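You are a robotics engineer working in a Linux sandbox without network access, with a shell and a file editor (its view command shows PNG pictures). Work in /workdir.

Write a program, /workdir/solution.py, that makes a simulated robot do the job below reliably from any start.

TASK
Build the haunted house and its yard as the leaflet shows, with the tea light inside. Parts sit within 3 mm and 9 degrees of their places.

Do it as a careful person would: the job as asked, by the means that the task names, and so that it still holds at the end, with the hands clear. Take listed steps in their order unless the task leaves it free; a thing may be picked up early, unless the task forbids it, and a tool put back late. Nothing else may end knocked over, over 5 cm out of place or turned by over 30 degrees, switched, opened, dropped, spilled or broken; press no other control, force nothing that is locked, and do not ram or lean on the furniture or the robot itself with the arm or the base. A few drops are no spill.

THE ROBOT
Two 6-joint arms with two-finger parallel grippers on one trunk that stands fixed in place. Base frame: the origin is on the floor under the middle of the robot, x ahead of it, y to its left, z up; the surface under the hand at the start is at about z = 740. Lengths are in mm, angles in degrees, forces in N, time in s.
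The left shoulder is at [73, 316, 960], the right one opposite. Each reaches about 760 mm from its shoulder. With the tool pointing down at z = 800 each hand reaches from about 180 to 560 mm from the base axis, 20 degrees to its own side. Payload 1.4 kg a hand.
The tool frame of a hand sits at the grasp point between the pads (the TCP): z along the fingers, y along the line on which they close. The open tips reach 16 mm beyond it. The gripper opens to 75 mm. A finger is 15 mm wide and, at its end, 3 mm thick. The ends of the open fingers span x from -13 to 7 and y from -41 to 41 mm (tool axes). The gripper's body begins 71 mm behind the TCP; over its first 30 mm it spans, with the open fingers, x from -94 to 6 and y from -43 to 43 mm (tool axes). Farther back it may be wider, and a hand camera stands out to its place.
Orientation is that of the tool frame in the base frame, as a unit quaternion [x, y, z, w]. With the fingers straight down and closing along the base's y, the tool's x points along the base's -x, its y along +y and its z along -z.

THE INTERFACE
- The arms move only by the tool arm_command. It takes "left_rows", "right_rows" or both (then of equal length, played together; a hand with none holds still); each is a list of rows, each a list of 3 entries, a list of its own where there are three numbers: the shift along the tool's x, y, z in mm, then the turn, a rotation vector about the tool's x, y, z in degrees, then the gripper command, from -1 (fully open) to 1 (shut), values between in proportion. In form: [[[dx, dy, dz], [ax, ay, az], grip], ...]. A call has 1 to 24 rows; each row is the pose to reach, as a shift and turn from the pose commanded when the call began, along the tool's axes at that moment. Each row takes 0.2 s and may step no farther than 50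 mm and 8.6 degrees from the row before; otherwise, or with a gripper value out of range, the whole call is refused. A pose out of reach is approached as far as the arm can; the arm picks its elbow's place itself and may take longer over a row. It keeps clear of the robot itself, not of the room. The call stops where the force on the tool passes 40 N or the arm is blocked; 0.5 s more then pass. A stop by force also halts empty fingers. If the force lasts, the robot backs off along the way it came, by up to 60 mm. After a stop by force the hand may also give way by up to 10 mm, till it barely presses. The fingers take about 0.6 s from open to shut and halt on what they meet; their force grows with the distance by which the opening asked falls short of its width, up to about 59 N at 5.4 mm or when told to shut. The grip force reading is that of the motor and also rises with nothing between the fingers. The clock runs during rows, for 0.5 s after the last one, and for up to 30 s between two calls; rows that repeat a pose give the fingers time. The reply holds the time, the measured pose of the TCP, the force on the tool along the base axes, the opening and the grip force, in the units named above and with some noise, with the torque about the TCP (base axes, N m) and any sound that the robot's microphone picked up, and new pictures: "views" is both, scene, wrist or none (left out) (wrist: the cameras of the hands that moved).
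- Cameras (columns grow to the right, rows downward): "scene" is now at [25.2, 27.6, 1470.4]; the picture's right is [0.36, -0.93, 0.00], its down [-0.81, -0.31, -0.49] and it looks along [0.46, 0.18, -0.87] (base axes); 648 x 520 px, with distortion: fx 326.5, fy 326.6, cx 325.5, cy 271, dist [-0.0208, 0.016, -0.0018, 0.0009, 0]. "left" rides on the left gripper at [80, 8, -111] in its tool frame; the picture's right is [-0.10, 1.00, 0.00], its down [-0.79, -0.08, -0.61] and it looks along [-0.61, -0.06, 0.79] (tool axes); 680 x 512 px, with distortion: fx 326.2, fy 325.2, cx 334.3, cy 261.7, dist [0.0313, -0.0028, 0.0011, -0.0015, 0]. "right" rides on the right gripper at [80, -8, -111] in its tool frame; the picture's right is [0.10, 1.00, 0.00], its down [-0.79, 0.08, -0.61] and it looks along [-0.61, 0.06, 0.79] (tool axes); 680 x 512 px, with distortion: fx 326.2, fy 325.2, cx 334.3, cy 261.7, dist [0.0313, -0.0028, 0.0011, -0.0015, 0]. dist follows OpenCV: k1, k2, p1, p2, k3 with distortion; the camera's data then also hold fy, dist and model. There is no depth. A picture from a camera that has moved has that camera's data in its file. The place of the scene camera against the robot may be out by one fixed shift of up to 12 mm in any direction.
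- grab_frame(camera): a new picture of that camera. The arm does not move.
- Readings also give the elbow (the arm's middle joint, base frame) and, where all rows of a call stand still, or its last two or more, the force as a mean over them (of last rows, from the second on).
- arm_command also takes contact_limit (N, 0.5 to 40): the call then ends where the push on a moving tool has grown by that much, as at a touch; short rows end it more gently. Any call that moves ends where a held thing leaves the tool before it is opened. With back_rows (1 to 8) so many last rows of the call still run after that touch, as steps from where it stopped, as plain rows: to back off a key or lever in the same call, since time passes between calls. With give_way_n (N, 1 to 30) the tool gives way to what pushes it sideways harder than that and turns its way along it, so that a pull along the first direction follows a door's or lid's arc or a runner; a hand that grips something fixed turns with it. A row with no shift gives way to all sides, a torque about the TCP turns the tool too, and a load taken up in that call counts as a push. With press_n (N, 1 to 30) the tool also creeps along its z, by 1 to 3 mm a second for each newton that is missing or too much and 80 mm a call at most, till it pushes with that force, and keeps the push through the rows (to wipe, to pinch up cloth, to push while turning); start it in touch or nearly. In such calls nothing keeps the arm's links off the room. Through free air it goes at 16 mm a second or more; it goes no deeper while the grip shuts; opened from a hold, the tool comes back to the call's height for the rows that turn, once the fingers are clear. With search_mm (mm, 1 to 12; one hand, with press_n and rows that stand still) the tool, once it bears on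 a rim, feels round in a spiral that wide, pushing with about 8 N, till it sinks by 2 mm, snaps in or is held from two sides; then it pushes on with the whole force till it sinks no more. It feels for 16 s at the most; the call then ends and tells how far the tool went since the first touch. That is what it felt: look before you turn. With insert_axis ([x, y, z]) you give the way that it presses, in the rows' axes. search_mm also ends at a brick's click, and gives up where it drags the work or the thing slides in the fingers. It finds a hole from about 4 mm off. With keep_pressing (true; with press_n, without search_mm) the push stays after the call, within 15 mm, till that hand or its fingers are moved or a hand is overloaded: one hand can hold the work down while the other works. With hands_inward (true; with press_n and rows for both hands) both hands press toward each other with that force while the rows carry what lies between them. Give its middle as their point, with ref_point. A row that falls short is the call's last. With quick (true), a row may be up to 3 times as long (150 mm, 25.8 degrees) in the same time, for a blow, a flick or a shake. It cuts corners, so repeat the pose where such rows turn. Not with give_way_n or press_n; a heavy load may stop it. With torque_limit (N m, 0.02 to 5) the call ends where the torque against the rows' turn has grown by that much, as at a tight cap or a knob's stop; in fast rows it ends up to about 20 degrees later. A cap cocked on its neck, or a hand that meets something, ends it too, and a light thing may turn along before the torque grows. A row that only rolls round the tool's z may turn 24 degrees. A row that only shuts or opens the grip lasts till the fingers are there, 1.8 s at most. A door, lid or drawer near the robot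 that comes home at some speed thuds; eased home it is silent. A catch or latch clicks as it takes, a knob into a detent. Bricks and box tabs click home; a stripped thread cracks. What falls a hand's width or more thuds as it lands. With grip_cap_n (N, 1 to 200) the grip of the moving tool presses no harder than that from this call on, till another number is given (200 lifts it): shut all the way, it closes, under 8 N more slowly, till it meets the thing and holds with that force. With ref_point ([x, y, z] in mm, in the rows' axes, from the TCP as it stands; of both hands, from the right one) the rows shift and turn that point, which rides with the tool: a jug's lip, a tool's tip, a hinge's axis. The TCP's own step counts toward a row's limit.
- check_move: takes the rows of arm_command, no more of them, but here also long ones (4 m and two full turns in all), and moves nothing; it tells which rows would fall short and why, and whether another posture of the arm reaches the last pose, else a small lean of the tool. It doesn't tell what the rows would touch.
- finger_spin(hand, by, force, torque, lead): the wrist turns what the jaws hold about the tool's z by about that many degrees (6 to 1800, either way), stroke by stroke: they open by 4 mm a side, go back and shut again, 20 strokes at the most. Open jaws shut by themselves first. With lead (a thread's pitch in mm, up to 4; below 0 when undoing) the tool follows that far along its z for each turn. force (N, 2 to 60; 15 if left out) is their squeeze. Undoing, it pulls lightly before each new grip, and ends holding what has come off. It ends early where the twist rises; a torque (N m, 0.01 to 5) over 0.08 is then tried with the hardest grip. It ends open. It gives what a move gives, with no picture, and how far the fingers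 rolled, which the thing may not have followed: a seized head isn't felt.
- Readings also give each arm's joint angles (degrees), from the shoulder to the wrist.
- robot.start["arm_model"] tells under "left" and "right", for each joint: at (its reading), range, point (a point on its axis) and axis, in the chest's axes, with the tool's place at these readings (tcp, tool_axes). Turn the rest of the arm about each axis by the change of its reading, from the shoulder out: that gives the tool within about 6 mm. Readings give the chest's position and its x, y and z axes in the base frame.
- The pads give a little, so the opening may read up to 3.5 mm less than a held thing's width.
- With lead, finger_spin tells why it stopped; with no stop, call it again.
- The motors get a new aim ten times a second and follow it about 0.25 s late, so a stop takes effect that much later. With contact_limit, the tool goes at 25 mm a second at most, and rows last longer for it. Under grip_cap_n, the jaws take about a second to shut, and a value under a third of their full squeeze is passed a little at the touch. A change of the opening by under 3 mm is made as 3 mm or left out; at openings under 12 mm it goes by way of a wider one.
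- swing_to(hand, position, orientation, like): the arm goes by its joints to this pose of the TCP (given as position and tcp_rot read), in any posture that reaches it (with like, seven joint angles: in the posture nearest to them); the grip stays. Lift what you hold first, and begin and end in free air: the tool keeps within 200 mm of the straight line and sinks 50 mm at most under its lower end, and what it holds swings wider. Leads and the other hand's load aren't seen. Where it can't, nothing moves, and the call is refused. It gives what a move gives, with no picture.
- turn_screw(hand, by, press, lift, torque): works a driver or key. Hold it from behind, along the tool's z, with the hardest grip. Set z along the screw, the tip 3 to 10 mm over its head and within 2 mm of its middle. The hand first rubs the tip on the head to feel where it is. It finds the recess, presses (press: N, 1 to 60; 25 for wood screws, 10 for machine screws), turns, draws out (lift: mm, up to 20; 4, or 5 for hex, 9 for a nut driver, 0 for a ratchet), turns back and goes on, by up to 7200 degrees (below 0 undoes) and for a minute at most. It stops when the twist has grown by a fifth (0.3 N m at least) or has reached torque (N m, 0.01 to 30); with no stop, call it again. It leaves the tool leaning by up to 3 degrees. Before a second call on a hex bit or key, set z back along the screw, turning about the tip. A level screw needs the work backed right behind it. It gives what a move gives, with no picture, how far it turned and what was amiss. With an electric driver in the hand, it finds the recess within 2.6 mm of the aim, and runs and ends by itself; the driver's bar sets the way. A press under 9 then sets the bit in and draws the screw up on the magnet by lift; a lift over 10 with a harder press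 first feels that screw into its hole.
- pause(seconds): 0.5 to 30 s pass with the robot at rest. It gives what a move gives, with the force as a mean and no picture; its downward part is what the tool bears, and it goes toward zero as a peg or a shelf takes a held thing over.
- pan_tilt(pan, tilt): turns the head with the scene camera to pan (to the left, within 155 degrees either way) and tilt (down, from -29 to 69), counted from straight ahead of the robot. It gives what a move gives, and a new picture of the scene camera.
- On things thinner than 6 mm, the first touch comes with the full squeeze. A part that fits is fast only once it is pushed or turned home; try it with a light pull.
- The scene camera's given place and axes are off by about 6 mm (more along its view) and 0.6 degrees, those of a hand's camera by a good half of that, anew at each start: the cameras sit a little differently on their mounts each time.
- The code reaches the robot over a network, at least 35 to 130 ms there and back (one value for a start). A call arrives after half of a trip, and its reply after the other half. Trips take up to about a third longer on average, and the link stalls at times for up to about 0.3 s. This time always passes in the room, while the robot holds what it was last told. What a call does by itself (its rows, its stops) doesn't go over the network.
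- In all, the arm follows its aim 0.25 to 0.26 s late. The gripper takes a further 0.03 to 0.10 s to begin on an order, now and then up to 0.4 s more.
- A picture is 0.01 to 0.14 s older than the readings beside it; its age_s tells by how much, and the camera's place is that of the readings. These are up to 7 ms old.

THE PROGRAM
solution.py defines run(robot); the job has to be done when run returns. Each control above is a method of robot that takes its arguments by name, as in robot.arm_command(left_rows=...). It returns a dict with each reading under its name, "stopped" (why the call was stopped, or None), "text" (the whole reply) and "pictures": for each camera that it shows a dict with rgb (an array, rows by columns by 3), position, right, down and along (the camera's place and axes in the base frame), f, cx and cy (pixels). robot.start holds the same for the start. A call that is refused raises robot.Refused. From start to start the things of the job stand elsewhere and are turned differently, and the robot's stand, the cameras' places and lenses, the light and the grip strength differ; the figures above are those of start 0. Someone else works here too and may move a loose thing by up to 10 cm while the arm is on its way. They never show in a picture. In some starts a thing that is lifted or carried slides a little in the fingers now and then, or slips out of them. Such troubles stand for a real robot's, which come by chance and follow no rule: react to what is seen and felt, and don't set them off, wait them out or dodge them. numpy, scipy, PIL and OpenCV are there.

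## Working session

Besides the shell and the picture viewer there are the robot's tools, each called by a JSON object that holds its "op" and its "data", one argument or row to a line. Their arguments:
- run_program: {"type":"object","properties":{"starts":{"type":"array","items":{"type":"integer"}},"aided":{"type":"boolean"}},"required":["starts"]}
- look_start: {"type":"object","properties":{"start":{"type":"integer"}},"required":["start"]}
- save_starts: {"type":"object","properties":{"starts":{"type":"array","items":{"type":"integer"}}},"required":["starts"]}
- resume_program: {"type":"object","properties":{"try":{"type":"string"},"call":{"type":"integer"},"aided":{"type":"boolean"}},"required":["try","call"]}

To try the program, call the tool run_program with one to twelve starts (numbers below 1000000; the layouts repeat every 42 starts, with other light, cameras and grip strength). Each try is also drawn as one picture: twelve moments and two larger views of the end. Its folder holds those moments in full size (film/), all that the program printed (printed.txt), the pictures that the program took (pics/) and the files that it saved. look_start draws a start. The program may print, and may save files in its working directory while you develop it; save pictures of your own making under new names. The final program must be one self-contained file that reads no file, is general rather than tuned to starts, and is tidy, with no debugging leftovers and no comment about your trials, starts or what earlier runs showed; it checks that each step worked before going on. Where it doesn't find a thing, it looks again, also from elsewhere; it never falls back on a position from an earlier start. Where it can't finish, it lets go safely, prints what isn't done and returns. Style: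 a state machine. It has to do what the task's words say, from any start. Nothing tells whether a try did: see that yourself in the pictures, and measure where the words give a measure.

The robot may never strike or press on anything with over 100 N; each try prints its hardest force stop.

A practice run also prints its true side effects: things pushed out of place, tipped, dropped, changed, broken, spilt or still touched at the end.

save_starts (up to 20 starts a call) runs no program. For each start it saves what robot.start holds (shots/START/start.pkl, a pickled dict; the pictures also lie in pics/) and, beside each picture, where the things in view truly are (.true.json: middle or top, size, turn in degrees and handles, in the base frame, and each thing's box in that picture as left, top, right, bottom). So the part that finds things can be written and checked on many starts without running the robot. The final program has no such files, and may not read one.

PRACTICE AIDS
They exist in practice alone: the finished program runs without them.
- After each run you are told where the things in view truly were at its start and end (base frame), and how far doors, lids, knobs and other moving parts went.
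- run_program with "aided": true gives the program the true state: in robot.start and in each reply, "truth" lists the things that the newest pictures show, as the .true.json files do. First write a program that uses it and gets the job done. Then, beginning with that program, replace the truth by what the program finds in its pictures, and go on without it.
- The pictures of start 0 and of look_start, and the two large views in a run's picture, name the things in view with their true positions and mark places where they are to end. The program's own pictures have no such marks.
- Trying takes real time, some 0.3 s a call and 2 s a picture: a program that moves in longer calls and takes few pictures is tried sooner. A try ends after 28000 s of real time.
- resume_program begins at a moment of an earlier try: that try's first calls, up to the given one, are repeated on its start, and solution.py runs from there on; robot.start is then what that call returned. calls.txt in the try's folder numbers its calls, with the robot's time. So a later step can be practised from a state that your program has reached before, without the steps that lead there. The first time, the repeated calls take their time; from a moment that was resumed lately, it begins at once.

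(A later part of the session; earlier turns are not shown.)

```bash
cd /workdir/dev; cat src/10_geometry.py src/20_models.py src/25_bodies.py src/28_kit.py
```

```text
import copy
import itertools
import math
from collections import Counter
from dataclasses import dataclass, replace
from enum import Enum, auto
from functools import cached_property, lru_cache

import cv2
import numpy as np
from scipy.sparse.csgraph import dijkstra
from scipy.spatial import ConvexHull
from scipy.spatial.transform import Rotation

# --------------------------------------------------------------------------
# Poses (4 x 4 matrices; mm and degrees)
# --------------------------------------------------------------------------


def turn(axis, degrees):
    """Turn about a coordinate axis; an array of angles gives an array of poses."""
    angle = np.radians(degrees)
    i, j = (axis + 1) % 3, (axis + 2) % 3
    T = np.zeros(np.shape(angle) + (4, 4))
    T[..., axis, axis] = T[..., 3, 3] = 1
    T[..., i, i] = T[..., j, j] = np.cos(angle)
    T[..., j, i] = np.sin(angle)
    T[..., i, j] = -T[..., j, i]
    return T


def shift(x=0.0, y=0.0, z=0.0):
    T = np.eye(4)
    T[:3, 3] = x, y, z
    return T


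def twist(v):
    """Pose from a shift and a rotation vector (six numbers, or rows of six)."""
    v = np.asarray(v, float)
    T = np.zeros(v.shape[:-1] + (4, 4))
    if v.ndim == 1:
        T[:3, :3] = cv2.Rodrigues(np.radians(v[3:]))[0]
    else:
        T[:, :3, :3] = Rotation.from_rotvec(v[:, 3:], degrees=True).as_matrix()
    T[..., :3, 3] = v[..., :3]
    T[..., 3, 3] = 1
    return T


def untwist(T):
    vector = Rotation.from_matrix(T[..., :3, :3]).as_rotvec(degrees=True)
    return np.concatenate([T[..., :3, 3], vector], -1)


inv = np.linalg.inv


def apply(T, points):
    """Points (n, 3) moved by a pose, or by each of an array of poses."""
    return np.asarray(points, float) @ np.swapaxes(T[..., :3, :3], -1, -2) + T[..., None, :3, 3]


def norm(v):
    return np.linalg.norm(v, axis=-1)


def unit(v):
    return v / np.maximum(norm(v), 1e-9)[..., None]


def gap(A, B):
    """Distance and angle between two poses."""
    d = untwist(inv(A) @ B)
    return norm(d[..., :3]), norm(d[..., 3:])


def heading(T):
    return math.degrees(math.atan2(T[1, 0], T[0, 0]))


def flat(x, y, z, yaw):
    return shift(x, y, z) @ turn(2, yaw)


# --------------------------------------------------------------------------
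# The robot
# --------------------------------------------------------------------------

SIDE = {"left": 1.0, "right": -1.0}
OTHER = {"left": "right", "right": "left"}
SHOULDER = np.array([60.0, 300.0, 960.0])
SHOULDER_OUT, UPPER_ARM, FOREARM, ELBOW_OUT, WRIST = 20.0, 264.0, 245.0, 60.0, 73.7
HAND = np.array([44.1, 0.0, 166.5])
JOINT_RANGE = np.array([[-148, 173], [-88, 118], [2, 175], [-88, 88], [2, 178], [-118, 118.0]])
FULL_OPENING = 75.0
DOWN = turn(1, 180)


def links(hand, q):
    """Frames of the six joints and of the tool, for one posture or rows of them."""
    s, q = SIDE[hand], np.asarray(q, float)
    steps = (shift(*SHOULDER * (1, s, 1)) @ turn(2, -s * q[..., 0]),
             shift(x=SHOULDER_OUT) @ turn(1, q[..., 1]),
             shift(z=UPPER_ARM) @ turn(1, q[..., 2]),
             shift(-ELBOW_OUT, 0, FOREARM) @ turn(1, q[..., 3]),
             shift(z=WRIST) @ turn(0, s * (90 - q[..., 4])),
             turn(2, -s * q[..., 5]),
             shift(*HAND))
    frames = [steps[0]]
    for step in steps[1:]:
        frames.append(frames[-1] @ step)
    return frames


def forward(hand, q):
    return links(hand, q)[-1]


def backward(hand, T):
    """Joint angles for a tool pose or an array of them; NaN where it is too far."""
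    s = SIDE[hand]
    wrist = T[..., :3, 3] - T[..., :3, 0] * HAND[0] - T[..., :3, 2] * HAND[2] - SHOULDER * (1, s, 1)
    azimuth = np.arctan2(wrist[..., 1], wrist[..., 0])
    cos, sin = np.cos(azimuth), np.sin(azimuth)
    sideways = cos[..., None] * T[..., 1, :3] - sin[..., None] * T[..., 0, :3]
    pitch = np.arctan2(cos * T[..., 0, 2] + sin * T[..., 1, 2], T[..., 2, 2]) % (2 * math.pi)
    lean, roll = np.arcsin(np.clip(-sideways[..., 2], -1, 1)), np.arctan2(sideways[..., 0], sideways[..., 1])
    out = np.hypot(wrist[..., 0], wrist[..., 1]) - SHOULDER_OUT - WRIST * np.sin(pitch)
    up = wrist[..., 2] - WRIST * np.cos(pitch)
    fore = math.hypot(FOREARM, ELBOW_OUT)
    cosine = (out**2 + up**2 - UPPER_ARM**2 - fore**2) / (2 * UPPER_ARM * fore)
    bend = np.arccos(np.where(abs(cosine) <= 1, cosine, np.nan))
    shoulder = np.arctan2(out, up) - np.arctan2(fore * np.sin(bend), UPPER_ARM + fore * cosine)
    elbow = bend + math.atan2(ELBOW_OUT, FOREARM)
    return np.degrees(np.stack([-s * azimuth, shoulder, elbow, pitch - shoulder - elbow, math.pi / 2 - s * lean, -s * roll], -1))


def slack(q):
    """Degrees left to the nearest joint stop, or half the millimetres to a stretched arm; negative out of reach."""
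    room = np.minimum(q - JOINT_RANGE[:, 0], JOINT_RANGE[:, 1] - q).min(-1)
    bend = q[..., 2] - math.degrees(math.atan2(ELBOW_OUT, FOREARM))
    return np.nan_to_num(np.minimum(room, (0.0196 * bend * abs(bend) - 1) / 2), nan=-90.0)


def hand_weight_torques(hand, q):
    """About the four joints that the hand's weight bends."""
    frames = links(hand, q)
    middle = apply(frames[-1], [(-35, 0, -110)])[..., 0, :]
    axes = [frames[j][..., :3, 1] for j in (1, 2, 3)] + [-SIDE[hand] * frames[4][..., :3, 0]]
    return np.stack([(axis * np.cross(middle - frames[j + 1][..., :3, 3], (0, 0, -0.012))).sum(-1)
                     for j, axis in enumerate(axes)], -1)


def camera_mount(hand):
    return shift(80.4, 7.9 * SIDE[hand], -111.3) @ turn(2, 90 + 5.6 * SIDE[hand]) @ turn(0, -37.76)
# --------------------------------------------------------------------------
# The kit: every piece is a few extruded outlines
# --------------------------------------------------------------------------

TABLE_Z, BOARD, THICK, TAB, SLOT = 740.0, 12.0, 4.0, 7.7, 4.6


class Prism:
    """An outline with holes, extruded from `low` to `high` along the z of its frame.

    Cut edges are burnt dark. `face` tells how the faces look: "dark", "light" (lighter than
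    anything seen in their holes), "lit" (lighter than all around), "painted" or "hidden".
    """

    CELL = 0.5

    def __init__(self, outline, low, high, face="painted", holes=(), frame=None, step=2.0, burnt=True):
        self.outline = np.asarray(outline, float)
        self.holes = [np.asarray(h, float)[::-1] for h in holes]
        self.low, self.high, self.face, self.burnt = low, high, face, burnt
        self.frame = np.eye(4) if frame is None else frame
        rims = [self._rim(self.outline, step)] + [self._rim(h, 2.0) for h in self.holes]
        self.points, self.normals, self.lengths = (np.concatenate(x) for x in zip(*rims))
        self.in_hole = np.arange(len(self.points)) >= len(rims[0][0])
        self.box = np.array([np.r_[self.outline.min(0), low], np.r_[self.outline.max(0), high]])
        self.origin = self.box[0, :2] - 30
        size = np.int32((self.box[1, :2] + 30 - self.origin) / self.CELL)
        solid = np.zeros(size[::-1], np.uint8)
        cv2.fillPoly(solid, [np.int32(np.round((self.outline - self.origin) / self.CELL * 16))], 1, shift=4)
        self.field = self.CELL * (cv2.distanceTransform(1 - solid, cv2.DIST_L2, 5)
                                  - cv2.distanceTransform(solid, cv2.DIST_L2, 5) + solid)

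    @staticmethod
    def _rim(corners, step):
        points, normals, lengths = [], [], []
        for a, b in zip(corners, np.roll(corners, -1, 0)):
            length = norm(b - a)
            if length < 1.2:
                continue
            along = (b - a) / length
            count = max(1, round((length - 1.5) / step))
            at = 0.75 + (np.arange(count) + 0.5) * (length - 1.5) / count
            points += list(a + at[:, None] * along)
            normals += [(along[1], -along[0])] * count
            lengths += [length / count] * count
        return np.array(points), np.array(normals), np.array(lengths)

    def distance(self, points):
        """Signed distance of points given in the prism's frame."""
        cells = (points[..., :2] - self.origin) / self.CELL
        kept = np.clip(cells, 0, np.array(self.field.shape[::-1]) - 1.0)
        index = np.int32(kept + 0.5)
        side = self.field[index[..., 1], index[..., 0]] + 0.8 * self.CELL * norm(cells - kept)
        level = np.maximum(self.low - points[..., 2], points[..., 2] - self.high)
        return np.where((side > 0) & (level > 0), np.hypot(side, level), np.maximum(side, level))

    def hides(self, points, eye, margin):
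        """Which of the points lie behind this prism, seen from the eye (all in its frame)."""
        first, last = ray_in_box(points, eye, self.box + [[-margin], [margin]])
        hit = np.flatnonzero(first < last)
        hidden = np.zeros(len(points), bool)
        at = first[hit, None] + (last - first)[hit, None] * np.linspace(0.02, 0.98, 16)
        probes = points[hit, None] + at[..., None] * (eye - points[hit])[:, None]
        hidden[hit] = self.distance(probes).min(1) < margin
        return hidden

    def edges(self, eye):
        """Edges facing the eye: points, tangents, way to the brighter side, whether that is known, length."""
        facing = ((eye[:2] - self.points) * self.normals).sum(1) > 0
        out = np.c_[self.normals, np.zeros(len(facing))]
        along = np.cross((0, 0, 1.0), out)
        found = []
        for level, up in ((self.low, -1.0), (self.high, 1.0)):
            points = np.c_[self.points, np.full(len(facing), level)]
            if (eye[2] - level) * up <= 0:
                keep, bright, known = facing & ~self.in_hole, np.tile((0, 0, up), (len(out), 1)), self.burnt
            elif self.face == "dark":
                keep, bright, known = ~facing, out, True
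            else:
                keep, bright = np.ones_like(facing), -out
                known = (facing & self.burnt) | (self.in_hole & (self.face == "light")) | (self.face == "lit")
            known = np.broadcast_to(known, keep.shape)
            found.append((points[keep], along[keep], bright[keep], known[keep], self.lengths[keep]))
        sides = unit(np.roll(self.outline, -1, 0) - self.outline) @ [[0, -1], [1, 0]]
        before = np.roll(sides, 1, 0)
        sight = eye[:2] - self.outline
        convex = before[:, 0] * sides[:, 1] - before[:, 1] * sides[:, 0] > 0
        grazed = np.flatnonzero(convex & ((sight * sides).sum(1) * (sight * before).sum(1) < 0))
        count = max(3, round((self.high - self.low) / 2))
        for part in (np.arange(count) + 1) / (count + 1):
            n = len(grazed)
            found.append((np.c_[self.outline[grazed], np.full(n, self.low + part * (self.high - self.low))],
                          np.tile((0, 0, 1.0), (n, 1)), np.c_[(sides + before)[grazed], np.zeros(n)],
                          np.full(n, self.burnt), np.full(n, 2.0)))
        return [np.concatenate(x) for x in zip(*found)]


def ray_in_box(points, eye, box):
    """The stretch of each way from a point (0) to the eye (1) that lies in a box."""
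    way = eye - points
    way = np.where(abs(way) < 1e-9, 1e-9, way)
    a, b = (box[0] - points) / way, (box[1] - points) / way
    return np.maximum(np.minimum(a, b).max(-1), 0), np.minimum(np.maximum(a, b).min(-1), 1)


def mirrored(half):
    """A closed outline from its right half, listed from the bottom up."""
    return list(half) + [(-x, z) for x, z in reversed(half) if x > 1e-6]


def arc(x, y, rx, ry, first, last, count):
    return [(x + rx * math.cos(a), y + ry * math.sin(a)) for a in np.radians(np.linspace(first, last, count))]


def circle(x, y, r, count=24):
    return arc(x, y, r, r, 0, 360 - 360 / count, count)


def oblong(x, y, width, depth):
    return [(x + i * width / 2, y + j * depth / 2) for i, j in ((-1, -1), (1, -1), (1, 1), (-1, 1))]


def tab(half):
    return [(half - 1.5, 0), (half, 1.5), (half, TAB)]


def slit(x, mouth, end):
    """A cross-lap slit with a flared mouth, from left to right."""
    flare = mouth + math.copysign(2.3, end - mouth)
    return [(x - 3.6, mouth), (x - 2.3, flare), (x - 2.3, end), (x + 2.3, end), (x + 2.3, flare), (x + 3.6, mouth)]


def plate(outline, face="painted", holes=()):
    """An upright plate: x along it, y across it, z up from its foot."""
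    return [Prism(outline, -THICK / 2, THICK / 2, face, holes, turn(0, 90))]


def gable(half_tab, holes):
    return plate(mirrored(tab(half_tab) + slit(42, TAB, 42.7) + [
        (54, TAB), (54, 77.7), (35.8, 93.9), (39.2, 97.7), (39, 99.8), (29.7, 108.1), (27.6, 108.2),
        (24.2, 104.2), (3.4, 122.7), (2.3, 120.7), (2.3, 110.7)]), holes=holes)


SHAPES = {
    "wall": plate(mirrored(tab(19) + [(54, TAB), (54, 77.7)] + slit(42, 77.7, 42.4)[::-1])),
    "door gable": gable(23, [[(-10.7, 13.5), (10.7, 13.5)] + arc(0, 44.5, 10.7, 10.7, 0, 180, 7)]),
    "window gable": gable(15, [circle(0, 85.7, 9.2, 14)]),
    "ridge": plate([(-63.5, 0)] + slit(-52, 0, 10.8) + slit(32, 0, 10.8) + [(63.5, 0), (63.5, 39)]
                   + slit(52, 39, 27.2)[::-1]
                   + [p for x in (30.8, 16.5, 2.2, -12.1) for p in ((x + 4.3, 39), (x, 44.5), (x - 4.3, 39))]
                   + [(-26, 39), (-26, 56.6), (-23, 56.6), (-23, 63), (-47, 63), (-47, 56.6), (-44, 56.6),
                      (-44, 39), (-63.5, 39)]),
    "bat": plate(mirrored(slit(0, 0, 11.8)[3:] + [
        (8.3, 0), (11, 11.4), (19.4, 9.2), (23.4, 16), (31.8, 15), (36.8, 24.4), (28.2, 36.6), (16.4, 37.8),
        (9.2, 31.4), (7.2, 42), (3, 35.8)]), "dark"),
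    "forked tree": plate(mirrored(tab(10) + [
        (15.5, TAB), (9.4, 20.5), (9.4, 57.5), (24, 77), (32, 83), (34.3, 86.5), (32, 89.5), (25, 87), (25, 109),
        (21, 111), (17.5, 109), (17, 80), (6.5, 65.5), (3.8, 65), (2.3, 62), (2.3, 37.5)]), "dark"),
    "tall tree": plate(mirrored(slit(0, 0, 30.5)[3:] + [
        (16.5, 0), (9.5, 16), (9.5, 68), (20, 79.5), (30, 81), (32, 84.5), (29.5, 87.5), (19, 85.5), (8.6, 76),
        (6.4, 91), (19.3, 106.5), (18, 110.5), (14.7, 110.3), (5.6, 100), (3.6, 122)]), "dark"),
    "fence": plate(mirrored(tab(27.2) + [(36.5, TAB)] + [
        p for x in (32, 19.2, 6.4) for p in ((x + 4.5, 39), (x + 4.5, 40.7), (x, 46.7), (x - 4.5, 40.7), (x - 4.5, 39))])),
    "ghost": plate(mirrored(tab(12) + [(18.5, TAB), (16.2, 35), (25, 42), (26, 45.5), (23, 48.5), (14.7, 45.3)]
                            + arc(0, 51.5, 14.5, 14.5, 0, 90, 6))),
    "pumpkin": plate(mirrored(tab(15.7) + arc(7, 25, 18, 19, -55, 90, 9) + [(3.3, 43.6), (3.3, 52)])),
    "gravestone": plate(mirrored(tab(7.5) + [(13.5, TAB)] + arc(0, 34.2, 13.5, 13.5, 0, 90, 6))),
}

HOUSE = (-35.0, 42.0)
BASE_SLOTS = [(-35, 84, 30.6, SLOT), (-35, 0, 46.6, SLOT), (-77, 42, SLOT, 38.6), (7, 42, SLOT, 38.6),
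              (74, 55, 20.6, SLOT), (48, -18, 15.6, SLOT), (92, -18, 15.6, SLOT), (22, -58, 32, SLOT),
              (70, -96, 55, SLOT), (-70, -96, 55, SLOT), (-85, -52, 24.6, SLOT)]
SHAPES["base"] = [Prism(oblong(0, 0, 228, 220), -BOARD, 0, "light",
                        [oblong(*s) for s in BASE_SLOTS] + [circle(*HOUSE, 20.3)], step=6)]

ROOF_SLOPE, DORMER = 41.63, 16.0
SHAPES["roof board"] = [  # x down the slope from the slots' middle, z up from the underside
    Prism([(-32.1, -52)] + [p for y in np.arange(-45.5, 46, 13) for p in arc(36.9, y, 6.5, 6.5, -90, 60, 6)]
          + [(36.9, 52), (-32.1, 52)], 0, THICK, "dark", [oblong(0, y, 15.6, SLOT) for y in (-42, 42)]),
    Prism(oblong(1, 0, 26, 24), THICK, THICK + DORMER, "hidden"),
    Prism(oblong(1, 0, 23, 21), THICK + DORMER, THICK + DORMER + 0.1, "lit")]
SHAPES["tea light"] = [Prism(circle(0, 0, 19, 32), 0, 18, "lit", burnt=False),
                       Prism(circle(0, 0, 4.5, 10), 18, 37, "hidden")]
SHAPES["rack"] = [Prism(oblong(0, 0, 260, 290), -BOARD, 0, step=6)]


@lru_cache(maxsize=None)
def kind_of(name):
    return next(kind for kind in SHAPES if kind in name)


def skin_of(kind):
    """Points on a piece's edges."""
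    return np.concatenate([apply(prism.frame, np.c_[rim, np.full(len(rim), level)])
                           for prism in SHAPES[kind] for level in (prism.low, prism.high)
                           for rim in (prism.outline, prism.points[~prism.in_hole][::2])])


SKINS = {kind: skin_of(kind) for kind in SHAPES}


# --------------------------------------------------------------------------
# The room that the robot takes up
# --------------------------------------------------------------------------


class Hull:
    """A convex solid, given by its corners."""

    def __init__(self, corners, spacing):
        self.corners = np.array(corners, float)
        hull = ConvexHull(self.corners)
        self.planes = np.unique(hull.equations.round(4), axis=0)
        dense = []
        for a, b, c in self.corners[hull.simplices]:
            n = int(max(norm(b - a), norm(c - a), norm(c - b)) * 3 / spacing) + 1
            dense += [a + (b - a) * i / n + (c - a) * j / n for i in range(n + 1) for j in range(n + 1 - i)]
        dense = np.array(dense)
        skin, far = list(self.corners), norm(dense[:, None] - self.corners).min(1)
        while far.max() > 0.7 * spacing:
            skin.append(dense[far.argmax()])
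            far = np.minimum(far, norm(dense - skin[-1]))
        self.skin = np.array(skin)

    def distance(self, points):
        return (points @ self.planes[:, :3].T + self.planes[:, 3]).max(-1)

    def hides(self, points, eye, margin):
        here = points @ self.planes[:, :3].T + self.planes[:, 3] - margin
        there = self.planes[:, :3] @ eye + self.planes[:, 3] - margin
        cut = here / np.where(here == there, 1e-9, here - there)
        first = np.where(here > 0, np.where(there > 0, 2, cut), 0).max(1)
        return first < np.where((here <= 0) & (there > 0), cut, 1).min(1)


def block(x, y, z):
    return [(i, j, k) for i in x for j in y for k in z]


FINGER_CUTS = [block((-5, 6.5), (0, 2.5), (15.5,)), block((-22, 6.5), (0, 6), (-9,)),
               block((-58, 6.5), (0, 23), (-52,)), block((-94, 6.5), (0, 29), (-71,))]
FINGER = [Hull(a + b, spacing) for a, b, spacing in zip(FINGER_CUTS, FINGER_CUTS[1:], (5, 9, 13))]
HOUSING = [Hull(block((-94, 6), (-46, 46), (-101, -66)), 14),
           Hull([(x, y, z) for x, y in circle(-44, 0, 36, 8) for z in (-175, -101)], 20)]
CAMERA_BOX = block((-15, 15), (-15, 15), (-28, 2))
CAMERA = {hand: [Hull(apply(camera_mount(hand), CAMERA_BOX), 12),
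                 Hull(block((-10,), (-6, 8), (-140, -124)) + list(apply(camera_mount(hand), block((-8, 8), (-8, 8), (-14,)))), 16)]
          for hand in SIDE}


def hand_solids(hand, opening):
    """The hand's solids, each with its frame in the tool's."""
    jaws = [np.diag([1.0, side, 1, 1]) @ shift(y=opening / 2) for side in (1, -1)]
    return [(hull, jaw) for jaw in jaws for hull in FINGER] + [(hull, np.eye(4)) for hull in HOUSING + CAMERA[hand]]


@lru_cache(maxsize=64)
def hand_skin(hand, opening):
    return np.concatenate([apply(frame, hull.skin) for hull, frame in hand_solids(hand, opening)])


ARM_BALLS = ([(1, (0, 0, z), 42) for z in (0, 55, 110, 165, 215)] + [(2, (0, 0, 0), 55), (2, (-55, 0, 15), 55)]
             + [(2, (-60, 0, z), 42) for z in (70, 115, 160, 200)] + [(3, (0, 0, 0), 48), (3, (0, 0, 36), 48), (3, (-58, 0, 70), 44), (4, (0, 0, 0), 42)])
ARM_RADII = np.array([radius for _, _, radius in ARM_BALLS], float)


def arm_balls(frames):
    return np.stack([apply(frames[link], [point])[..., 0, :] for link, point, _ in ARM_BALLS], -2)
# --------------------------------------------------------------------------
# The leaflet, and how each piece can be held
# --------------------------------------------------------------------------

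TOP, RACK_DEPTH, RECESS_DEPTH = TABLE_Z + BOARD, 8.0, 8.0


@dataclass(eq=False)
class Spot:
    """Somewhere for a piece to sit."""
    board: str
    place: np.ndarray  # in the board's frame
    joint: str = "slot"  # or "lap", "pegs", "recess", "flat"
    stroke: float = TAB  # from where the piece first meets its mates to its place
    mates: tuple = ()


def rack_slots(rack, places):
    return {name: Spot(rack, flat(x, y, -RACK_DEPTH, yaw), "slot", RACK_DEPTH) for name, (x, y, yaw) in places.items()}


STOCK = rack_slots("left rack", {
    "door gable": (-68, 105, 0), "window gable": (68, 105, 0), "forked tree": (-60, 20, 0), "tall tree": (60, 20, 0),
    "left wall": (-68, -55, 0), "right wall": (68, -55, 0), "ridge": (-54.3, -120, 180), "bat": (80, -120, 0),
}) | rack_slots("right rack", {
    "left gravestone": (-105, 30, 0), "ghost": (-35, 30, 0), "right gravestone": (30, 30, 0), "pumpkin": (98, 30, 0),
    "left fence": (-60, 100, 0), "right fence": (60, 100, 0)})

RACKS, WALLS, GABLES = ("left rack", "right rack"), ("left wall", "right wall"), ("window gable", "door gable")
BOARDS, LYING = ("base",) + RACKS, Spot(None, np.eye(4), "flat", 0)
ROOFS = ("left roof board", "right roof board")
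LOOSE = ROOFS + ("tea light",)
ON_SLOPE = turn(1, ROOF_SLOPE) @ shift(x=40.3)
LEAFLET = {  # in the order of its steps
    "tea light": Spot("base", flat(*HOUSE, -RECESS_DEPTH, 0), "recess", RECESS_DEPTH),
    "left wall": Spot("base", flat(-77, 42, -TAB, 90)),
    "right wall": Spot("base", flat(7, 42, -TAB, 90)),
    "window gable": Spot("base", flat(-35, 84, -TAB, 0), "lap", 70, WALLS),
    "door gable": Spot("base", flat(-35, 0, -TAB, 0), "lap", 70, WALLS),
    "ridge": Spot("base", flat(-35, 32, 92.2, -90), "lap", 22.8, GABLES),
    "left roof board": Spot("base", flat(*HOUSE, 118, 180) @ ON_SLOPE, "pegs", 6.5, GABLES),
    "right roof board": Spot("base", flat(*HOUSE, 118, 0) @ ON_SLOPE, "pegs", 6.5, GABLES),
    "bat": Spot("base", flat(-35, -20, 107.6, 0), "lap", 23.6, ("ridge",)),
    "forked tree": Spot("base", flat(74, 55, -TAB, 0)),
    "tall tree": Spot("base", flat(74, 55, 0, 90), "lap", 57.3, ("forked tree",)),
    "pumpkin": Spot("base", flat(22, -58, -TAB, 0)),
    "ghost": Spot("base", flat(-85, -52, -TAB, 0)),
    "left gravestone": Spot("base", flat(48, -18, -TAB, 0)),
    "right gravestone": Spot("base", flat(92, -18, -TAB, 0)),
    "left fence": Spot("base", flat(-70, -96, -TAB, 0)),
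    "right fence": Spot("base", flat(70, -96, -TAB, 0)),
}


def poses_at(spot, name):
    """The poses, in the board's frame, in which a piece sits rightly at a spot."""
    if kind_of(name) == "tea light":
        yaws = range(0, 360, 45)
    else:
        yaws = (0,) if spot is LEAFLET[name] and kind_of(name) in ("ridge", "roof board") else (0, 180)
    return [spot.place @ turn(2, yaw) for yaw in yaws]


def half_foot(name):
    """Half the length of the part of a plate that stands in a slot."""
    outline = SHAPES[kind_of(name)][0].outline
    return outline[outline[:, 1] < 3, 0].max()


FINGERTIP, PAD = 15.5, 5.0  # beyond the tool's point
PAD_PLACES = {  # where the middle of the pads may lie on each plate, the best first
    "wall": [(0, 56)], "door gable": [(0, 95), (0, 75)], "window gable": [(0, 102), (0, 66)],
    "ridge": [(-10, 24), (10, 24)], "bat": [(-14, 26), (14, 26)], "forked tree": [(0, 48), (0, 56), (0, 36)],
    "tall tree": [(0, 88), (0, 98)], "fence": [(0, 29)], "ghost": [(0, 46), (0, 55), (0, 34)],
    "pumpkin": [(0, 30), (0, 35)], "gravestone": [(0, 31), (0, 38)],
}
EDGE_PLACES = {"gravestone": (27, 27.0), "forked tree": (40, 18.8), "tall tree": (55, 19.0), "ghost": (23, 34.8)}  # height, width


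@dataclass
class Grasp:
    pose: np.ndarray  # of the tool, in the piece's frame
    width: float
    cost: float


def face_grasps(pads):
    return [Grasp(shift(x, 0, z) @ turn(1, tilt) @ turn(2, flip) @ DOWN @ shift(z=-PAD), THICK, (tilt / 45)**2 + 0.2 * rank)
            for rank, (x, z) in enumerate(pads) for tilt in range(-70, 71, 10) for flip in (0, 180)]


def edge_grasps(kind, height, width):
    """Grasps of a narrow plate by its two edges, which let the hand lean out of the plate's plane."""
    grasps = [Grasp(flat(0, 0, height, 90) @ turn(1, tilt) @ turn(2, flip) @ DOWN @ shift(z=-PAD), width, 3 + (tilt / 60)**2)
              for tilt in range(-60, 61, 15) for flip in (0, 180)]
    prism = SHAPES[kind][0]
    return [grasp for grasp in grasps
            if prism.distance(apply(inv(prism.frame) @ grasp.pose, hand_skin("left", width + 9))).min() > 2]


def side_grasps(x, y, lowest, sides, tilts):
    """Grasps of an upright block by its sides (closing direction: width), with the fingers above a level."""
    grasps = []
    for (yaw, width), tilt, flip in itertools.product(sides.items(), tilts, (0, 180)):
        pose = turn(1, tilt) @ turn(2, flip) @ DOWN @ shift(z=3 - FINGERTIP)
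        depth = apply(pose, np.concatenate(FINGER_CUTS))[:, 2].min()
        if depth > -7:
            grasps.append(Grasp(flat(x, y, lowest - depth, yaw) @ pose, width, (tilt / 35)**2))
    return grasps


GRASPS = {kind: face_grasps(pads) for kind, pads in PAD_PLACES.items()}
for kind, (height, width) in EDGE_PLACES.items():
    GRASPS[kind] += edge_grasps(kind, height, width)
GRASPS["roof board"] = side_grasps(1, 0, THICK + 1.5, {0: 24, 90: 26}, range(-40, 41, 10))
GRASPS["tea light"] = side_grasps(0, 0, RECESS_DEPTH + 0.5, {0: 38, 30: 38, 60: 38, 90: 38, 120: 38, 150: 38}, (-30, -15, 0, 15, 30))
GRASPS["base"] = (side_grasps(-84.2, 42, -6.5, {90: 59.6}, range(-30, 31, 10))
                  + side_grasps(-35, 85.7, -6.5, {0: 48.6}, range(-30, 31, 10)))


def hooking(name, joint, side):
    """How a piece is led into a tight joint: it leans, so that one edge dips in, and is drawn against the far wall.

    Gives that edge in the piece's frame, the way to draw it along y, the lean and the dip of the leading corner.
    """
    if joint == "pegs":
        return np.array([0, 44.0 * side, 0]), -side, -12.0 * side, 0.0
    if joint == "recess":
        return np.array([0, 19.0 * side, 0]), side, -9.0 * side, 0.0
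    half = half_foot(name) - 1.5
    return np.array([half, 2.0 * side, 0]), side, -16.0 * side, math.degrees(0.8 / half)


def leaning(edge, lean, dip, offset):
    """A piece's pose, relative to its upright pose at the joint's mouth, when it leans about an edge."""
    return shift(*(edge + offset)) @ turn(0, lean) @ turn(1, dip) @ shift(*-edge)
```

```bash
cd /workdir/dev; cat src/30_belief.py src/35_room.py src/40_vision.py
```

```text
# --------------------------------------------------------------------------
# What is known: one Kalman filter over the arms' errors and the things' poses
# --------------------------------------------------------------------------

ARM_ERRORS = {  # block: spread before anything is seen
    "stand": [2.5, 2.5, 1.5, 0.2, 0.2, 0.3],
    "zero": [0.7, 1.0, 1.0, 2.0, 2.0, 3.0],
    "gain": [0.15, 0.3, 0.2, 0.25, 0.25, 0.15],
    "sag": [0.1, 0.15, 0.4, 0.5],
    "wobble": [0.04, 0.04, 0.05, 0.15, 0.1, 0.12],
    "mount": [2.3, 2.0, 4.5, 0.3, 0.3, 0.3],
}
MIDDLE_POSTURE = np.array([0, 40, 70, 60, 90, 0.0])
BACKLASH = 0.125


@dataclass
class Thing:
    kind: str
    parent: str  # a thing, a hand or None for the room
    nominal: np.ndarray


@dataclass
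class ArmState:
    reading: np.ndarray = None
    joints: np.ndarray = None
    opening: float = FULL_OPENING
    force: np.ndarray = None
    play: float = 0.0  # how far the first joint's link trails its motor


class Belief:
    def __init__(self):
        self.blocks, self.x, self.P = {}, np.zeros(0), np.zeros((0, 0))
        self.things, self.keep_out = {}, []
        self.arms = {hand: ArmState() for hand in SIDE}
        for hand in SIDE:
            for block, spread in ARM_ERRORS.items():
                self.restart((hand, block), spread)
        self.restart(("scene", "mount"), [7, 7, 10, 0.6, 0.6, 0.6])

    def restart(self, key, spread):
        if key not in self.blocks:
            self.blocks[key] = np.arange(len(spread)) + len(self.x)
            self.x, self.P = np.pad(self.x, (0, len(spread))), np.pad(self.P, (0, len(spread)))
        at = self.blocks[key]
        self.x[at] = self.P[at] = self.P[:, at] = 0
        self.P[at, at] = np.square(spread)

    def loosen(self, name, spread, frame=np.eye(4)):
        """Allow for a small move of a thing, along and about the axes of a frame within it."""
        at = self.blocks[name]
        moves = untwist(frame @ twist(0.01 * np.diag(spread)) @ inv(frame)) * 100
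        self.P[np.ix_(at, at)] += moves.T @ moves

    def spread(self, name):
        at = self.blocks[name]
        return np.sqrt(self.P[at, at])

    def put(self, name, parent, pose, spread):
        """Believe a thing to be at a pose in its parent's frame."""
        self.things[name] = Thing(kind_of(name), parent, pose)
        self.restart(name, spread)

    def attach(self, name, parent, spread):
        self.put(name, parent, inv(self.pose(parent)) @ self.pose(name), spread)

    def children(self, parent):
        return [name for name, thing in self.things.items() if thing.parent == parent]

    def read(self, reply):
        for hand, arm in self.arms.items():
            if hand + "_position" not in reply:
                continue
            reading = shift(*reply[hand + "_position"])
            reading[:3, :3] = Rotation.from_quat(reply[hand + "_tcp_rot"]).as_matrix()
            joints = np.delete(np.array(reply[hand + "_joint angles"], float), 2)
            if arm.joints is not None:
                self._follow(hand, joints - arm.joints)
            arm.reading, arm.joints = reading, joints
            arm.opening = reply[hand + "_grip_width"]
            arm.force = np.array(reply[hand + "_contact_force"], float)

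    def _follow(self, hand, moved):
        """A moving arm takes up its backlash and forgets its last small errors."""
        arm = self.arms[hand]
        arm.play = float(np.clip(arm.play - moved[0], -BACKLASH, BACKLASH))
        kept = np.exp(-np.maximum(abs(moved) - 0.1, 0) / 3 - max(norm(moved) - 0.2, 0) / 25)
        at = self.blocks[hand, "wobble"]
        self.x[at] *= kept
        self.P[at] *= kept[:, None]
        self.P[:, at] *= kept
        self.P[at, at] += (1 - kept**2) * np.square(ARM_ERRORS["wobble"])

    def joint_errors(self, hand, q, x, play):
        part = {block: x[..., self.blocks[hand, block]] for block in ARM_ERRORS}
        errors = part["zero"] + part["wobble"] + part["gain"] * np.radians(q - MIDDLE_POSTURE)
        errors[..., 0] += play
        errors[..., 1:5] += part["sag"] * hand_weight_torques(hand, q)
        return errors

    def stand(self, hand, x):
        shoulder = shift(*SHOULDER * (1, SIDE[hand], 1))
        return shoulder @ twist(x[..., self.blocks[hand, "stand"]]) @ inv(shoulder)

    def correction(self, hand, q, x=None, play=0.0):
        """The pose that turns a tool reading at this posture into the tool's true pose."""
        x = self.x if x is None else x
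        return self.stand(hand, x) @ forward(hand, q + self.joint_errors(hand, q, x, play)) @ inv(forward(hand, q))

    def tools(self, hand, postures):
        """Where the tool truly is when the joints read so."""
        return self.stand(hand, self.x) @ forward(hand, postures + self.joint_errors(hand, postures, self.x, 0.0))

    def postures(self, hand, tools):
        """About what the joints read when the tool is truly at these poses."""
        return backward(hand, inv(self.stand(hand, self.x)) @ tools) - self.x[self.blocks[hand, "zero"]]

    def posture(self, hand, tool):
        """Just what they read at one pose."""
        q = self.postures(hand, tool)
        return q + self.x[self.blocks[hand, "zero"]] - self.joint_errors(hand, q, self.x, self.arms[hand].play)

    def pose(self, name, x=None):
        """True pose of a thing or a tool in the room; rows of states give an array of poses."""
        x = self.x if x is None else x
        if name is None:
            return np.eye(4)
        if name in SIDE:
            arm = self.arms[name]
            return self.correction(name, arm.joints, x, arm.play) @ arm.reading
        return self.pose(self.things[name].parent, x) @ self.local(name, x)

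    def local(self, name, x=None):
        return self.things[name].nominal @ twist((self.x if x is None else x)[..., self.blocks[name]])

    def mount(self, hand, x=None):
        return camera_mount(hand) @ twist((self.x if x is None else x)[..., self.blocks[hand, "mount"]])

    def camera(self, picture, x=None):
        x = self.x if x is None else x
        if picture.camera in SIDE:
            return self.pose(picture.camera, x) @ self.mount(picture.camera, x)
        return picture.given @ twist(x[..., self.blocks["scene", "mount"]])

    def predict(self, relation):
        """A pose that depends on the state: its value, Jacobian and covariance."""
        poses = relation(np.vstack([self.x, self.x + 1e-3 * np.eye(len(self.x))]))
        H = untwist(inv(poses[0]) @ poses[1:]).T / 1e-3
        return poses[0], H, H @ self.P @ H.T + np.diag([1e-3] * 3 + [1e-4] * 3)

    def learn(self, relation, H, prior, found, posterior):
        """Take over the pose and covariance that a measurement gave for a relation."""
        gain = self.P @ H.T @ inv(prior)
        for _ in range(3):
            self.x = self.x + gain @ untwist(inv(relation(self.x)) @ found)
        self.P = self.P - gain @ (prior - posterior) @ gain.T
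        self.P = (self.P + self.P.T) / 2
# --------------------------------------------------------------------------
# The room at one moment: what is in the way of a hand or of a camera
# --------------------------------------------------------------------------

FAR = 30.0  # clearances are not told apart beyond this
ROBOT_BOXES = np.array([[(-90, -450, 780), (185, 450, 860)], [(-70, -30, 860), (10, 50, 1600)]], float)
HOME = np.array([-8, -5, 100, 62, 90, -8.0])
PARKED = np.array([-45, -10, 100, 70, 90, 0.0])


def box_distance(points, box):
    beyond = np.maximum(box[0] - points, points - box[1])
    return norm(np.maximum(beyond, 0)) + np.minimum(beyond.max(-1), 0)


class Room:
    def __init__(self, belief):
        self.belief = belief
        self.poses = {name: belief.pose(name) for name in belief.things}
        self.tools = {hand: belief.pose(hand) for hand in SIDE}
        self.postures = {hand: arm.joints for hand, arm in belief.arms.items()}
        self.openings = {hand: arm.opening for hand, arm in belief.arms.items()}
        self.loads = {hand: belief.children(hand) for hand in SIDE}
        self.keep_out = list(belief.keep_out)

    def suppose(self, hand, tool, opening=None):
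        """Imagine a hand, with its load, at another pose."""
        for name in self.loads[hand]:
            self.poses[name] = tool @ inv(self.tools[hand]) @ self.poses[name]
        self.tools[hand], self.postures[hand] = tool, np.nan_to_num(self.belief.postures(hand, tool))
        self.openings[hand] = self.openings[hand] if opening is None else opening
        return self

    def with_poses(self, poses):
        room = copy.copy(self)
        room.poses = self.poses | poses
        return room

    def moved(self, board, pose):
        """The room after a board has moved, with what stands on it."""
        move = pose @ inv(self.poses[board])
        return self.with_poses({name: move @ self.poses[name] for name in [board] + self.belief.children(board)})

    def emptied(self):
        """The room with nothing in the hands."""
        room = copy.copy(self)
        room.loads = {hand: [] for hand in SIDE}
        return room

    def solids(self, skip=()):
        return [(name, prism, pose @ prism.frame) for name, pose in self.poses.items() if name not in skip
                for prism in SHAPES[kind_of(name)]]

    def distances(self, points, skip=()):
        """Distance of each point (n, 3) to the things and to the table."""
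        least = np.minimum(points[:, 2] - TABLE_Z, FAR)
        for _, prism, frame in self.solids(skip):
            corners = apply(frame, block(*prism.box.T))
            low, high = corners.min(0) - FAR, corners.max(0) + FAR
            near = np.flatnonzero(points[:, 2] < high[2])
            near = near[((points[near] > low) & (points[near] < high)).all(1)]
            least[near] = np.minimum(least[near], prism.distance(apply(inv(frame), points[near])))
        return least

    def skin(self, hand, opening):
        """Points on a hand and its load, in the tool's frame."""
        return np.concatenate([hand_skin(hand, round(opening))] + [
            apply(inv(self.tools[hand]) @ self.poses[name], SKINS[kind_of(name)]) for name in self.loads[hand]])

    def balls(self, hand, tools):
        return arm_balls(links(hand, np.nan_to_num(self.belief.postures(hand, tools))))

    def clearance(self, hand, tools, opening=None, skip=(), alone=False, rough=False):
        """Least room round an arm, its hand and its load, for each of an array of tool poses."""
        opening = self.openings[hand] if opening is None else opening
        skin = self.skin(hand, opening)
        skip = [*skip, *self.loads[hand], *(self.loads[OTHER[hand]] if alone else ())]
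        points = apply(tools, skin[::3] if rough else skin)
        least = self.distances(points.reshape(-1, 3), skip).reshape(points.shape[:2]).min(1)
        few = points[:, ::1 if rough else 3]
        balls = self.balls(hand, tools)
        boxes = [(np.eye(4), box) for box in ROBOT_BOXES] + self.keep_out
        for frame, box in boxes:
            least = np.minimum(least, box_distance(apply(inv(frame), few), box).min(1))
        for frame, box in boxes + [(frame, prism.box) for _, prism, frame in self.solids(skip)]:
            least = np.minimum(least, (box_distance(apply(inv(frame), balls[:, 2:]), box) - ARM_RADII[2:]).min(1))
        own = norm(few[:, :, None] - balls[:, None, :10]) - ARM_RADII[:10] + 10
        least = np.minimum(least, own.min((1, 2)))
        return least if alone else np.minimum(least, self._from_other_arm(hand, few, balls))

    def from_other_arm(self, hand, tools):
        return self._from_other_arm(hand, apply(tools, self.skin(hand, self.openings[hand])[::3]), self.balls(hand, tools))

    def _from_other_arm(self, hand, points, balls):
        other = OTHER[hand]
        theirs = arm_balls(links(other, self.postures[other]))
        apart = norm(balls[:, :, None] - theirs) - ARM_RADII[:, None] - ARM_RADII
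        least = np.minimum(apart.min((1, 2)), (norm(points[:, :, None] - theirs) - ARM_RADII).min((1, 2)))
        for hull, frame in hand_solids(other, self.openings[other]):
            back = inv(self.tools[other] @ frame)
            least = np.minimum(least, hull.distance(apply(back, points)).min(1))
            least = np.minimum(least, (hull.distance(apply(back, balls)) - ARM_RADII).min(1))
        return least - 10

    def hidden(self, points, eye, camera, skip=(), snug=()):
        """Which points an eye does not see. Things in `snug` may touch the points."""
        hidden = np.zeros(len(points), bool)
        for name, prism, frame in self.solids(skip):
            back = inv(frame)
            hidden |= prism.hides(apply(back, points), apply(back, [eye])[0], -0.35 if name in snug else 1.0)
        for box in ROBOT_BOXES[:1]:
            hidden |= np.less(*ray_in_box(points, eye, box))
        for hand in SIDE:
            for hull, frame in hand_solids(hand, self.openings[hand])[:-2 if hand == camera else None]:
                back = inv(self.tools[hand] @ frame)
                hidden |= hull.hides(apply(back, points), apply(back, [eye])[0], 1.0 if hand == camera else 2.5)
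            balls = arm_balls(links(hand, self.postures[hand])) - eye
            ways = points - eye
            along = np.clip(ways @ balls.T / (ways**2).sum(1)[:, None], 0, 1)
            hidden |= (norm(along[..., None] * ways[:, None] - balls) < ARM_RADII).any(1)
        return hidden

    def edges_seen(self, name, view, camera, lens):
        """The edges of a thing that a camera at the pose `view` shows."""
        pose = self.poses[name]
        edges = facing_edges(SHAPES[kind_of(name)], (inv(pose) @ view)[:3, 3])
        points = apply(inv(view) @ pose, edges.points)
        edges = edges[lens.shows(lens.project(points)) & (points[:, 2] > 30)]
        snug = [self.belief.things[name].parent, *BOARDS]
        return edges[~self.hidden(apply(pose, edges.points), view[:3, 3], camera, [name], snug)]

    def route(self, hand, goal, rng, margin=14.0):
        """Postures that lead to the goal with room to spare, or None."""
        ends = np.array([self.postures[hand], goal])
        tools = self.belief.tools(hand, ends)
        at_ends = self.clearance(hand, tools)

        def free(a, b):
            count = int(way_length(hand, a, b) / 14) + 2
            way = self.belief.tools(hand, a + np.linspace(0, 1, count)[:, None] * (b - a))
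            need = np.minimum(margin, np.min([at_ends[i] - 2 + 0.15 * gap(tools[i], way)[0] for i in (0, 1)], 0))
            return all((self.clearance(hand, way[k::3]) >= need[k::3]).all() for k in range(min(3, count)))

        nodes = [*ends, HOME]
        for q, tool in zip(ends, tools):
            nodes += [q - (0, lift, 0, 0, 0, 0) for lift in (7, 18, 35)]
            nodes += [self.belief.postures(hand, T) for T in (shift(z=40) @ tool, shift(z=100) @ tool, tool @ shift(z=-50))]
        known = {}
        for _ in range(4):
            nodes = nodes[:2] + [q for q in nodes[2:] if slack(q) > 0.5]
            way = lazy_search(np.array(nodes), free, known)
            if way is not None:
                return [nodes[i] for i in way[1:]]
            more = ends[rng.integers(0, 2, 40)] + rng.normal(0, 18, (40, 6)) - (0, 15, 0, 0, 0, 0)
            more = more[slack(more) > 2]
            nodes += list(more[self.clearance(hand, self.belief.tools(hand, more)) > margin][:8])
        return None


def way_length(hand, a, b):
    """About how far the hand's farthest point goes between two postures."""
    distances, angles = gap(*(lambda way: (way[:-1], way[1:]))(forward(hand, a + np.linspace(0, 1, 5)[:, None] * (b - a))))
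    return distances.sum() + 1.5 * angles.sum()


def lazy_search(nodes, free, known, most=40):
    """Shortest way from node 0 to node 1; only the links that it would use are checked."""
    lengths = norm((nodes[:, None] - nodes) * (1, 1, 1, 0.6, 0.6, 0.4)) + 5
    for _ in range(most):
        for (i, j), is_free in known.items():
            lengths[i, j] = lengths[j, i] = lengths[i, j] if is_free else np.inf
        costs, before = dijkstra(lengths, indices=0, return_predecessors=True)
        if np.isinf(costs[1]):
            return None
        way = [1]
        while way[0] != 0:
            way.insert(0, before[way[0]])
        for link in (tuple(sorted(pair)) for pair in zip(way, way[1:])):
            if link not in known:
                known[link] = free(nodes[link[0]], nodes[link[1]])
            if not known[link]:
                break
        else:
            return way
    return None
# --------------------------------------------------------------------------
# Seeing: the models' edges are fitted to the edges in a picture
# --------------------------------------------------------------------------


class Lens:
    def __init__(self, data):
        self.focal = np.array([data["f"], data.get("fy", data["f"])], float)
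        self.centre = np.array([data["cx"], data["cy"]], float)
        self.dist = np.array(data.get("dist", np.zeros(5)), float)
        self.size = np.array(data["rgb"].shape[1::-1])

    def project(self, points):
        """Pixels of points given in the camera's frame."""
        depth = np.maximum(points[..., 2], 1.0)
        x, y = np.clip(points[..., 0] / depth, -2, 2), np.clip(points[..., 1] / depth, -2, 2)
        k1, k2, p1, p2, k3 = self.dist
        r = x * x + y * y
        radial = 1 + r * (k1 + r * (k2 + r * k3))
        return self.centre + self.focal * np.stack([x * radial + 2 * p1 * x * y + p2 * (r + 2 * x * x),
                                                    y * radial + p1 * (r + 2 * y * y) + 2 * p2 * x * y], -1)

    def shows(self, pixels, border=5):
        return ((pixels > border) & (pixels < self.size - 1 - border)).all(-1)


class Picture(Lens):
    def __init__(self, camera, data):
        super().__init__(data)
        self.camera = camera
        u, _, v = np.linalg.svd(np.array([data["right"], data["down"], data["along"]], float).T)
        self.given = shift(*data["position"])
        self.given[:3, :3] = u @ v
        self.rgb = cv2.GaussianBlur(np.asarray(data["rgb"], np.float32), (0, 0), 0.7)
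        self.light = (self.rgb.mean(2) + self.rgb.max(2)) / 2
        self._maps = {}

    def sample(self, image, pixels):
        pixels = pixels.astype(np.float32)
        return cv2.remap(image, pixels[..., 0], pixels[..., 1], cv2.INTER_CUBIC, borderMode=cv2.BORDER_REPLICATE)

    def edge_maps(self, blur):
        """Nearness to an edge: eight maps by the way it brightens, eight for colour edges of either way."""
        if not self._maps:
            level = cv2.GaussianBlur(self.light, (0, 0), 2) + 40
            dx, dy = (cv2.Sobel(np.dstack([self.light, self.rgb]), -1, *d, scale=1 / 8) / level[..., None]
                      for d in ((1, 0), (0, 1)))
            maps = []
            for angle in np.radians(np.arange(0, 180, 45)):
                across = dx * math.cos(angle) + dy * math.sin(angle)
                clean = abs(across) - 0.8 * abs(dy * math.cos(angle) - dx * math.sin(angle))
                maps.append((clean[..., 0] * (across[..., 0] > 0), clean[..., 0] * (across[..., 0] < 0),
                             clean[..., 1:].max(2)))
            order = [m[k] for k in (0, 1, 2) for m in maps]
            self._maps[0] = [np.uint8(np.clip(m / 0.06 - 0.2, 0, 1) * 255) for m in order]
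        if blur not in self._maps:
            disc = cv2.getStructuringElement(cv2.MORPH_ELLIPSE, (2 * (blur // 2) + 1,) * 2)
            near = [cv2.GaussianBlur(cv2.dilate(m, disc), (0, 0), blur / 2) for m in self._maps[0]]
            near = [cv2.addWeighted(m, 0.5, cv2.blur(m, (6 * blur + 15,) * 2), -0.3, 80) for m in near]
            self._maps[blur] = np.array(near + near[8:])
        return self._maps[blur]


@dataclass
class Edges:
    """Sample points on a model's edges, in the model's frame."""
    points: np.ndarray
    tangents: np.ndarray
    bright: np.ndarray
    known: np.ndarray
    lengths: np.ndarray

    def __getitem__(self, keep):
        return Edges(*(values[keep] for values in vars(self).values()))

    def __len__(self):
        return len(self.points)

    @staticmethod
    def join(several):
        return Edges(*(np.concatenate(x) for x in zip(*(vars(e).values() for e in several))))

    def moved(self, T):
        R = T[:3, :3].T
        return Edges(apply(T, self.points), self.tangents @ R, self.bright @ R, self.known, self.lengths)

    def in_picture(self, lens, T):
        """Pixels, unit normals toward the brighter side, and weights by length in the picture."""
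        pixels = lens.project(apply(T, self.points))
        along = (lens.project(apply(T, self.points + 0.1 * self.tangents)) - pixels) * 10
        normals = unit(along @ [[0, 1], [-1, 0]])
        side = ((lens.project(apply(T, self.points + 0.1 * self.bright)) - pixels) * normals).sum(-1)
        return pixels, normals * np.where(side < 0, -1, 1)[..., None], np.minimum(norm(along) * self.lengths / 3, 1.5)


def facing_edges(shape, eye):
    """A shape's edges that the shape itself does not hide from an eye in its frame."""
    edges = Edges.join([Edges(*prism.edges(apply(inv(prism.frame), [eye])[0])).moved(prism.frame)
                        for prism in shape if prism.face != "hidden"])
    for prism in shape:
        back = inv(prism.frame)
        edges = edges[~prism.hides(apply(back, edges.points), apply(back, [eye])[0], -0.35)]
    return edges


def finger_edges(opening):
    """The outlines of the two fingertips as the hand's own camera sees them, in the tool's frame."""
    rows = []
    for side in (1, -1):
        for a, b, bright in (((6.5, 2.3, 13), (6.5, 5.6, -9), (0, 1, 0)), ((-5.4, 0, 12.8), (-30, 0, -20.4), (0, -1, 0)),
                             ((6.5, 0.5, 14.5), (6.5, 1.7, 14.5), (0, 0, 1))):
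            a, b = (np.multiply(np.add(p, (0, opening / 2, 0)), (1, side, 1)) for p in (a, b))
            for part in np.linspace(0, 1, max(4, int(norm(b - a) / 2))):
                rows.append((a + part * (b - a), unit(b - a), np.multiply(bright, (1.0, side, 1)), True, 2.0))
    return Edges(*(np.array(x) for x in zip(*rows)))


def edge_scores(picture, edges, poses, blur, most=160):
    """How well the edges lie on the picture's, for each of an array of poses (model in camera)."""
    edges = edges[np.unique(np.linspace(0, len(edges) - 1, most).astype(int))]
    maps, scores = picture.edge_maps(blur), []
    for some in np.array_split(poses, 1 + len(poses) // 500):
        alike = some if np.ptp(some[:, :3, :3], axis=0).max() > 0.4 else some[:1]
        _, normals, weights = edges.in_picture(picture, alike)
        bins = np.int32(np.round(np.arctan2(normals[..., 1], normals[..., 0]) / (math.pi / 4))) % 8 + 8 * ~edges.known
        pixels = picture.project(apply(some, edges.points))
        index = np.int32(np.clip(pixels, 0, picture.size - 1) + 0.49)
        found = (maps[bins, index[..., 1], index[..., 0]] - 80.0) / 127 * picture.shows(pixels, 1)
        scores.append((found * weights).sum(1) / weights.sum(1))
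    return np.concatenate(scores)


def pixel_jacobian(picture, edges, T):
    """Pixels per unit of a twist of the model, shaped (point, 2, 6)."""
    moved = picture.project(apply(T @ twist(np.vstack([np.zeros(6), 0.01 * np.eye(6)])), edges.points))
    return np.moveaxis(moved[1:] - moved[0], 0, -1) / 0.01


def coarse_fit(picture, edges, T, prior, rng):
    """The twist, within the prior's spread, that brings the edges near the picture's."""
    J = pixel_jacobian(picture, edges, T)
    doubt = math.sqrt(np.einsum("nia,ab,nib->n", J, prior, J).mean())
    best, spread, unlikely = np.zeros(6), 1.7 * prior, inv(prior)
    for blur in (b for b in (8, 4, 2, 2) if doubt > 0.55 * b):
        tries = rng.multivariate_normal(best, spread, int(np.clip(25 * doubt**2, 500, 5000)), method="eigh")
        tries[0] = best
        scores = edge_scores(picture, edges, T @ twist(tries), blur)
        scores -= 0.003 * np.einsum("na,ab,nb->n", tries, unlikely, tries)
        best = tries[np.argmax(scores)]
        spread = inv(unlikely + np.einsum("nia,nib->ab", J, J) / len(edges) / (0.45 * blur)**2)
        doubt = min(doubt, 2.0 * blur)
    return best


@dataclass
class Fit:
    pose: np.ndarray  # model in camera
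    covariance: np.ndarray
    share: float  # of the expected edges that were found
    amount: float  # of edge that was found
    surprise: float  # squared distance from what was expected, in standard deviations
    found: bool = False
    lesson: tuple = ()  # what the belief needs to learn from it

    def __bool__(self):
        return bool(self.found)


def edge_offsets(picture, edges, pixels, normals, reach):
    """For each sample the places of the two clearest edges along its normal, and their clearness."""
    steps = np.arange(-reach - 1, reach + 1.01, 0.5)
    probes = pixels[:, None] + steps[:, None] * normals[:, None]
    light, colour = picture.sample(picture.light, probes), picture.sample(picture.rgb, probes)
    slope = np.where(edges.known[:, None], light[:, 2:] - light[:, :-2], norm(colour[:, 2:] - colour[:, :-2]) / 1.5)
    clear = slope / (light.mean(1, keepdims=True) + 40)
    before, here, after = slope[:, :-2], slope[:, 1:-1], slope[:, 2:]
    peaks = np.where((here >= before) & (here > after), clear[:, 1:-1], 0)
    places = steps[2:-2] + 0.25 * (before - after) / np.minimum(before - 2 * here + after, -1e-6)
    order = np.argsort(-peaks, 1)[:, :2]
    peaks = np.take_along_axis(peaks, order, 1)
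    peaks[:, 1] *= peaks[:, 1] > 0.35 * peaks[:, 0]
    return np.take_along_axis(places, order, 1), np.clip(peaks / 0.04 - 0.7, 0, 1) * picture.shows(pixels, 3)[:, None]


def fine_fit(picture, edges, T, prior, start):
    """Robust least squares of the edge distances, from the twist `start` on."""
    d, unlikely = start.copy(), inv(prior)
    for reach, width in ((4, 1.5), (3, 0.8), (2.5, 0.6)):
        pixels, normals, weights = edges.in_picture(picture, T @ twist(d))
        J = np.einsum("ni,nia->na", normals, pixel_jacobian(picture, edges, T @ twist(d)))
        places, clear = edge_offsets(picture, edges, pixels, normals, reach)
        step = np.zeros(6)
        for _ in range(6):
            misses = places - (J @ step)[:, None]
            belief = clear / (1 + (misses / width)**2)**1.5
            pick = np.arange(len(edges)), belief.argmax(1)
            w = weights * belief[pick] / (0.35 + weights.sum() / 300)
            information = (J.T * w) @ J
            step = np.linalg.solve(information + unlikely, (J.T * w) @ places[pick] - unlikely @ d)
        d = untwist(twist(d) @ twist(step))
    amount = (weights * clear[pick] * (abs(misses[pick]) < 1.2)).sum()
    return Fit(T @ twist(d), inv(information + unlikely), amount / weights.sum(), amount, d @ unlikely @ d)
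```

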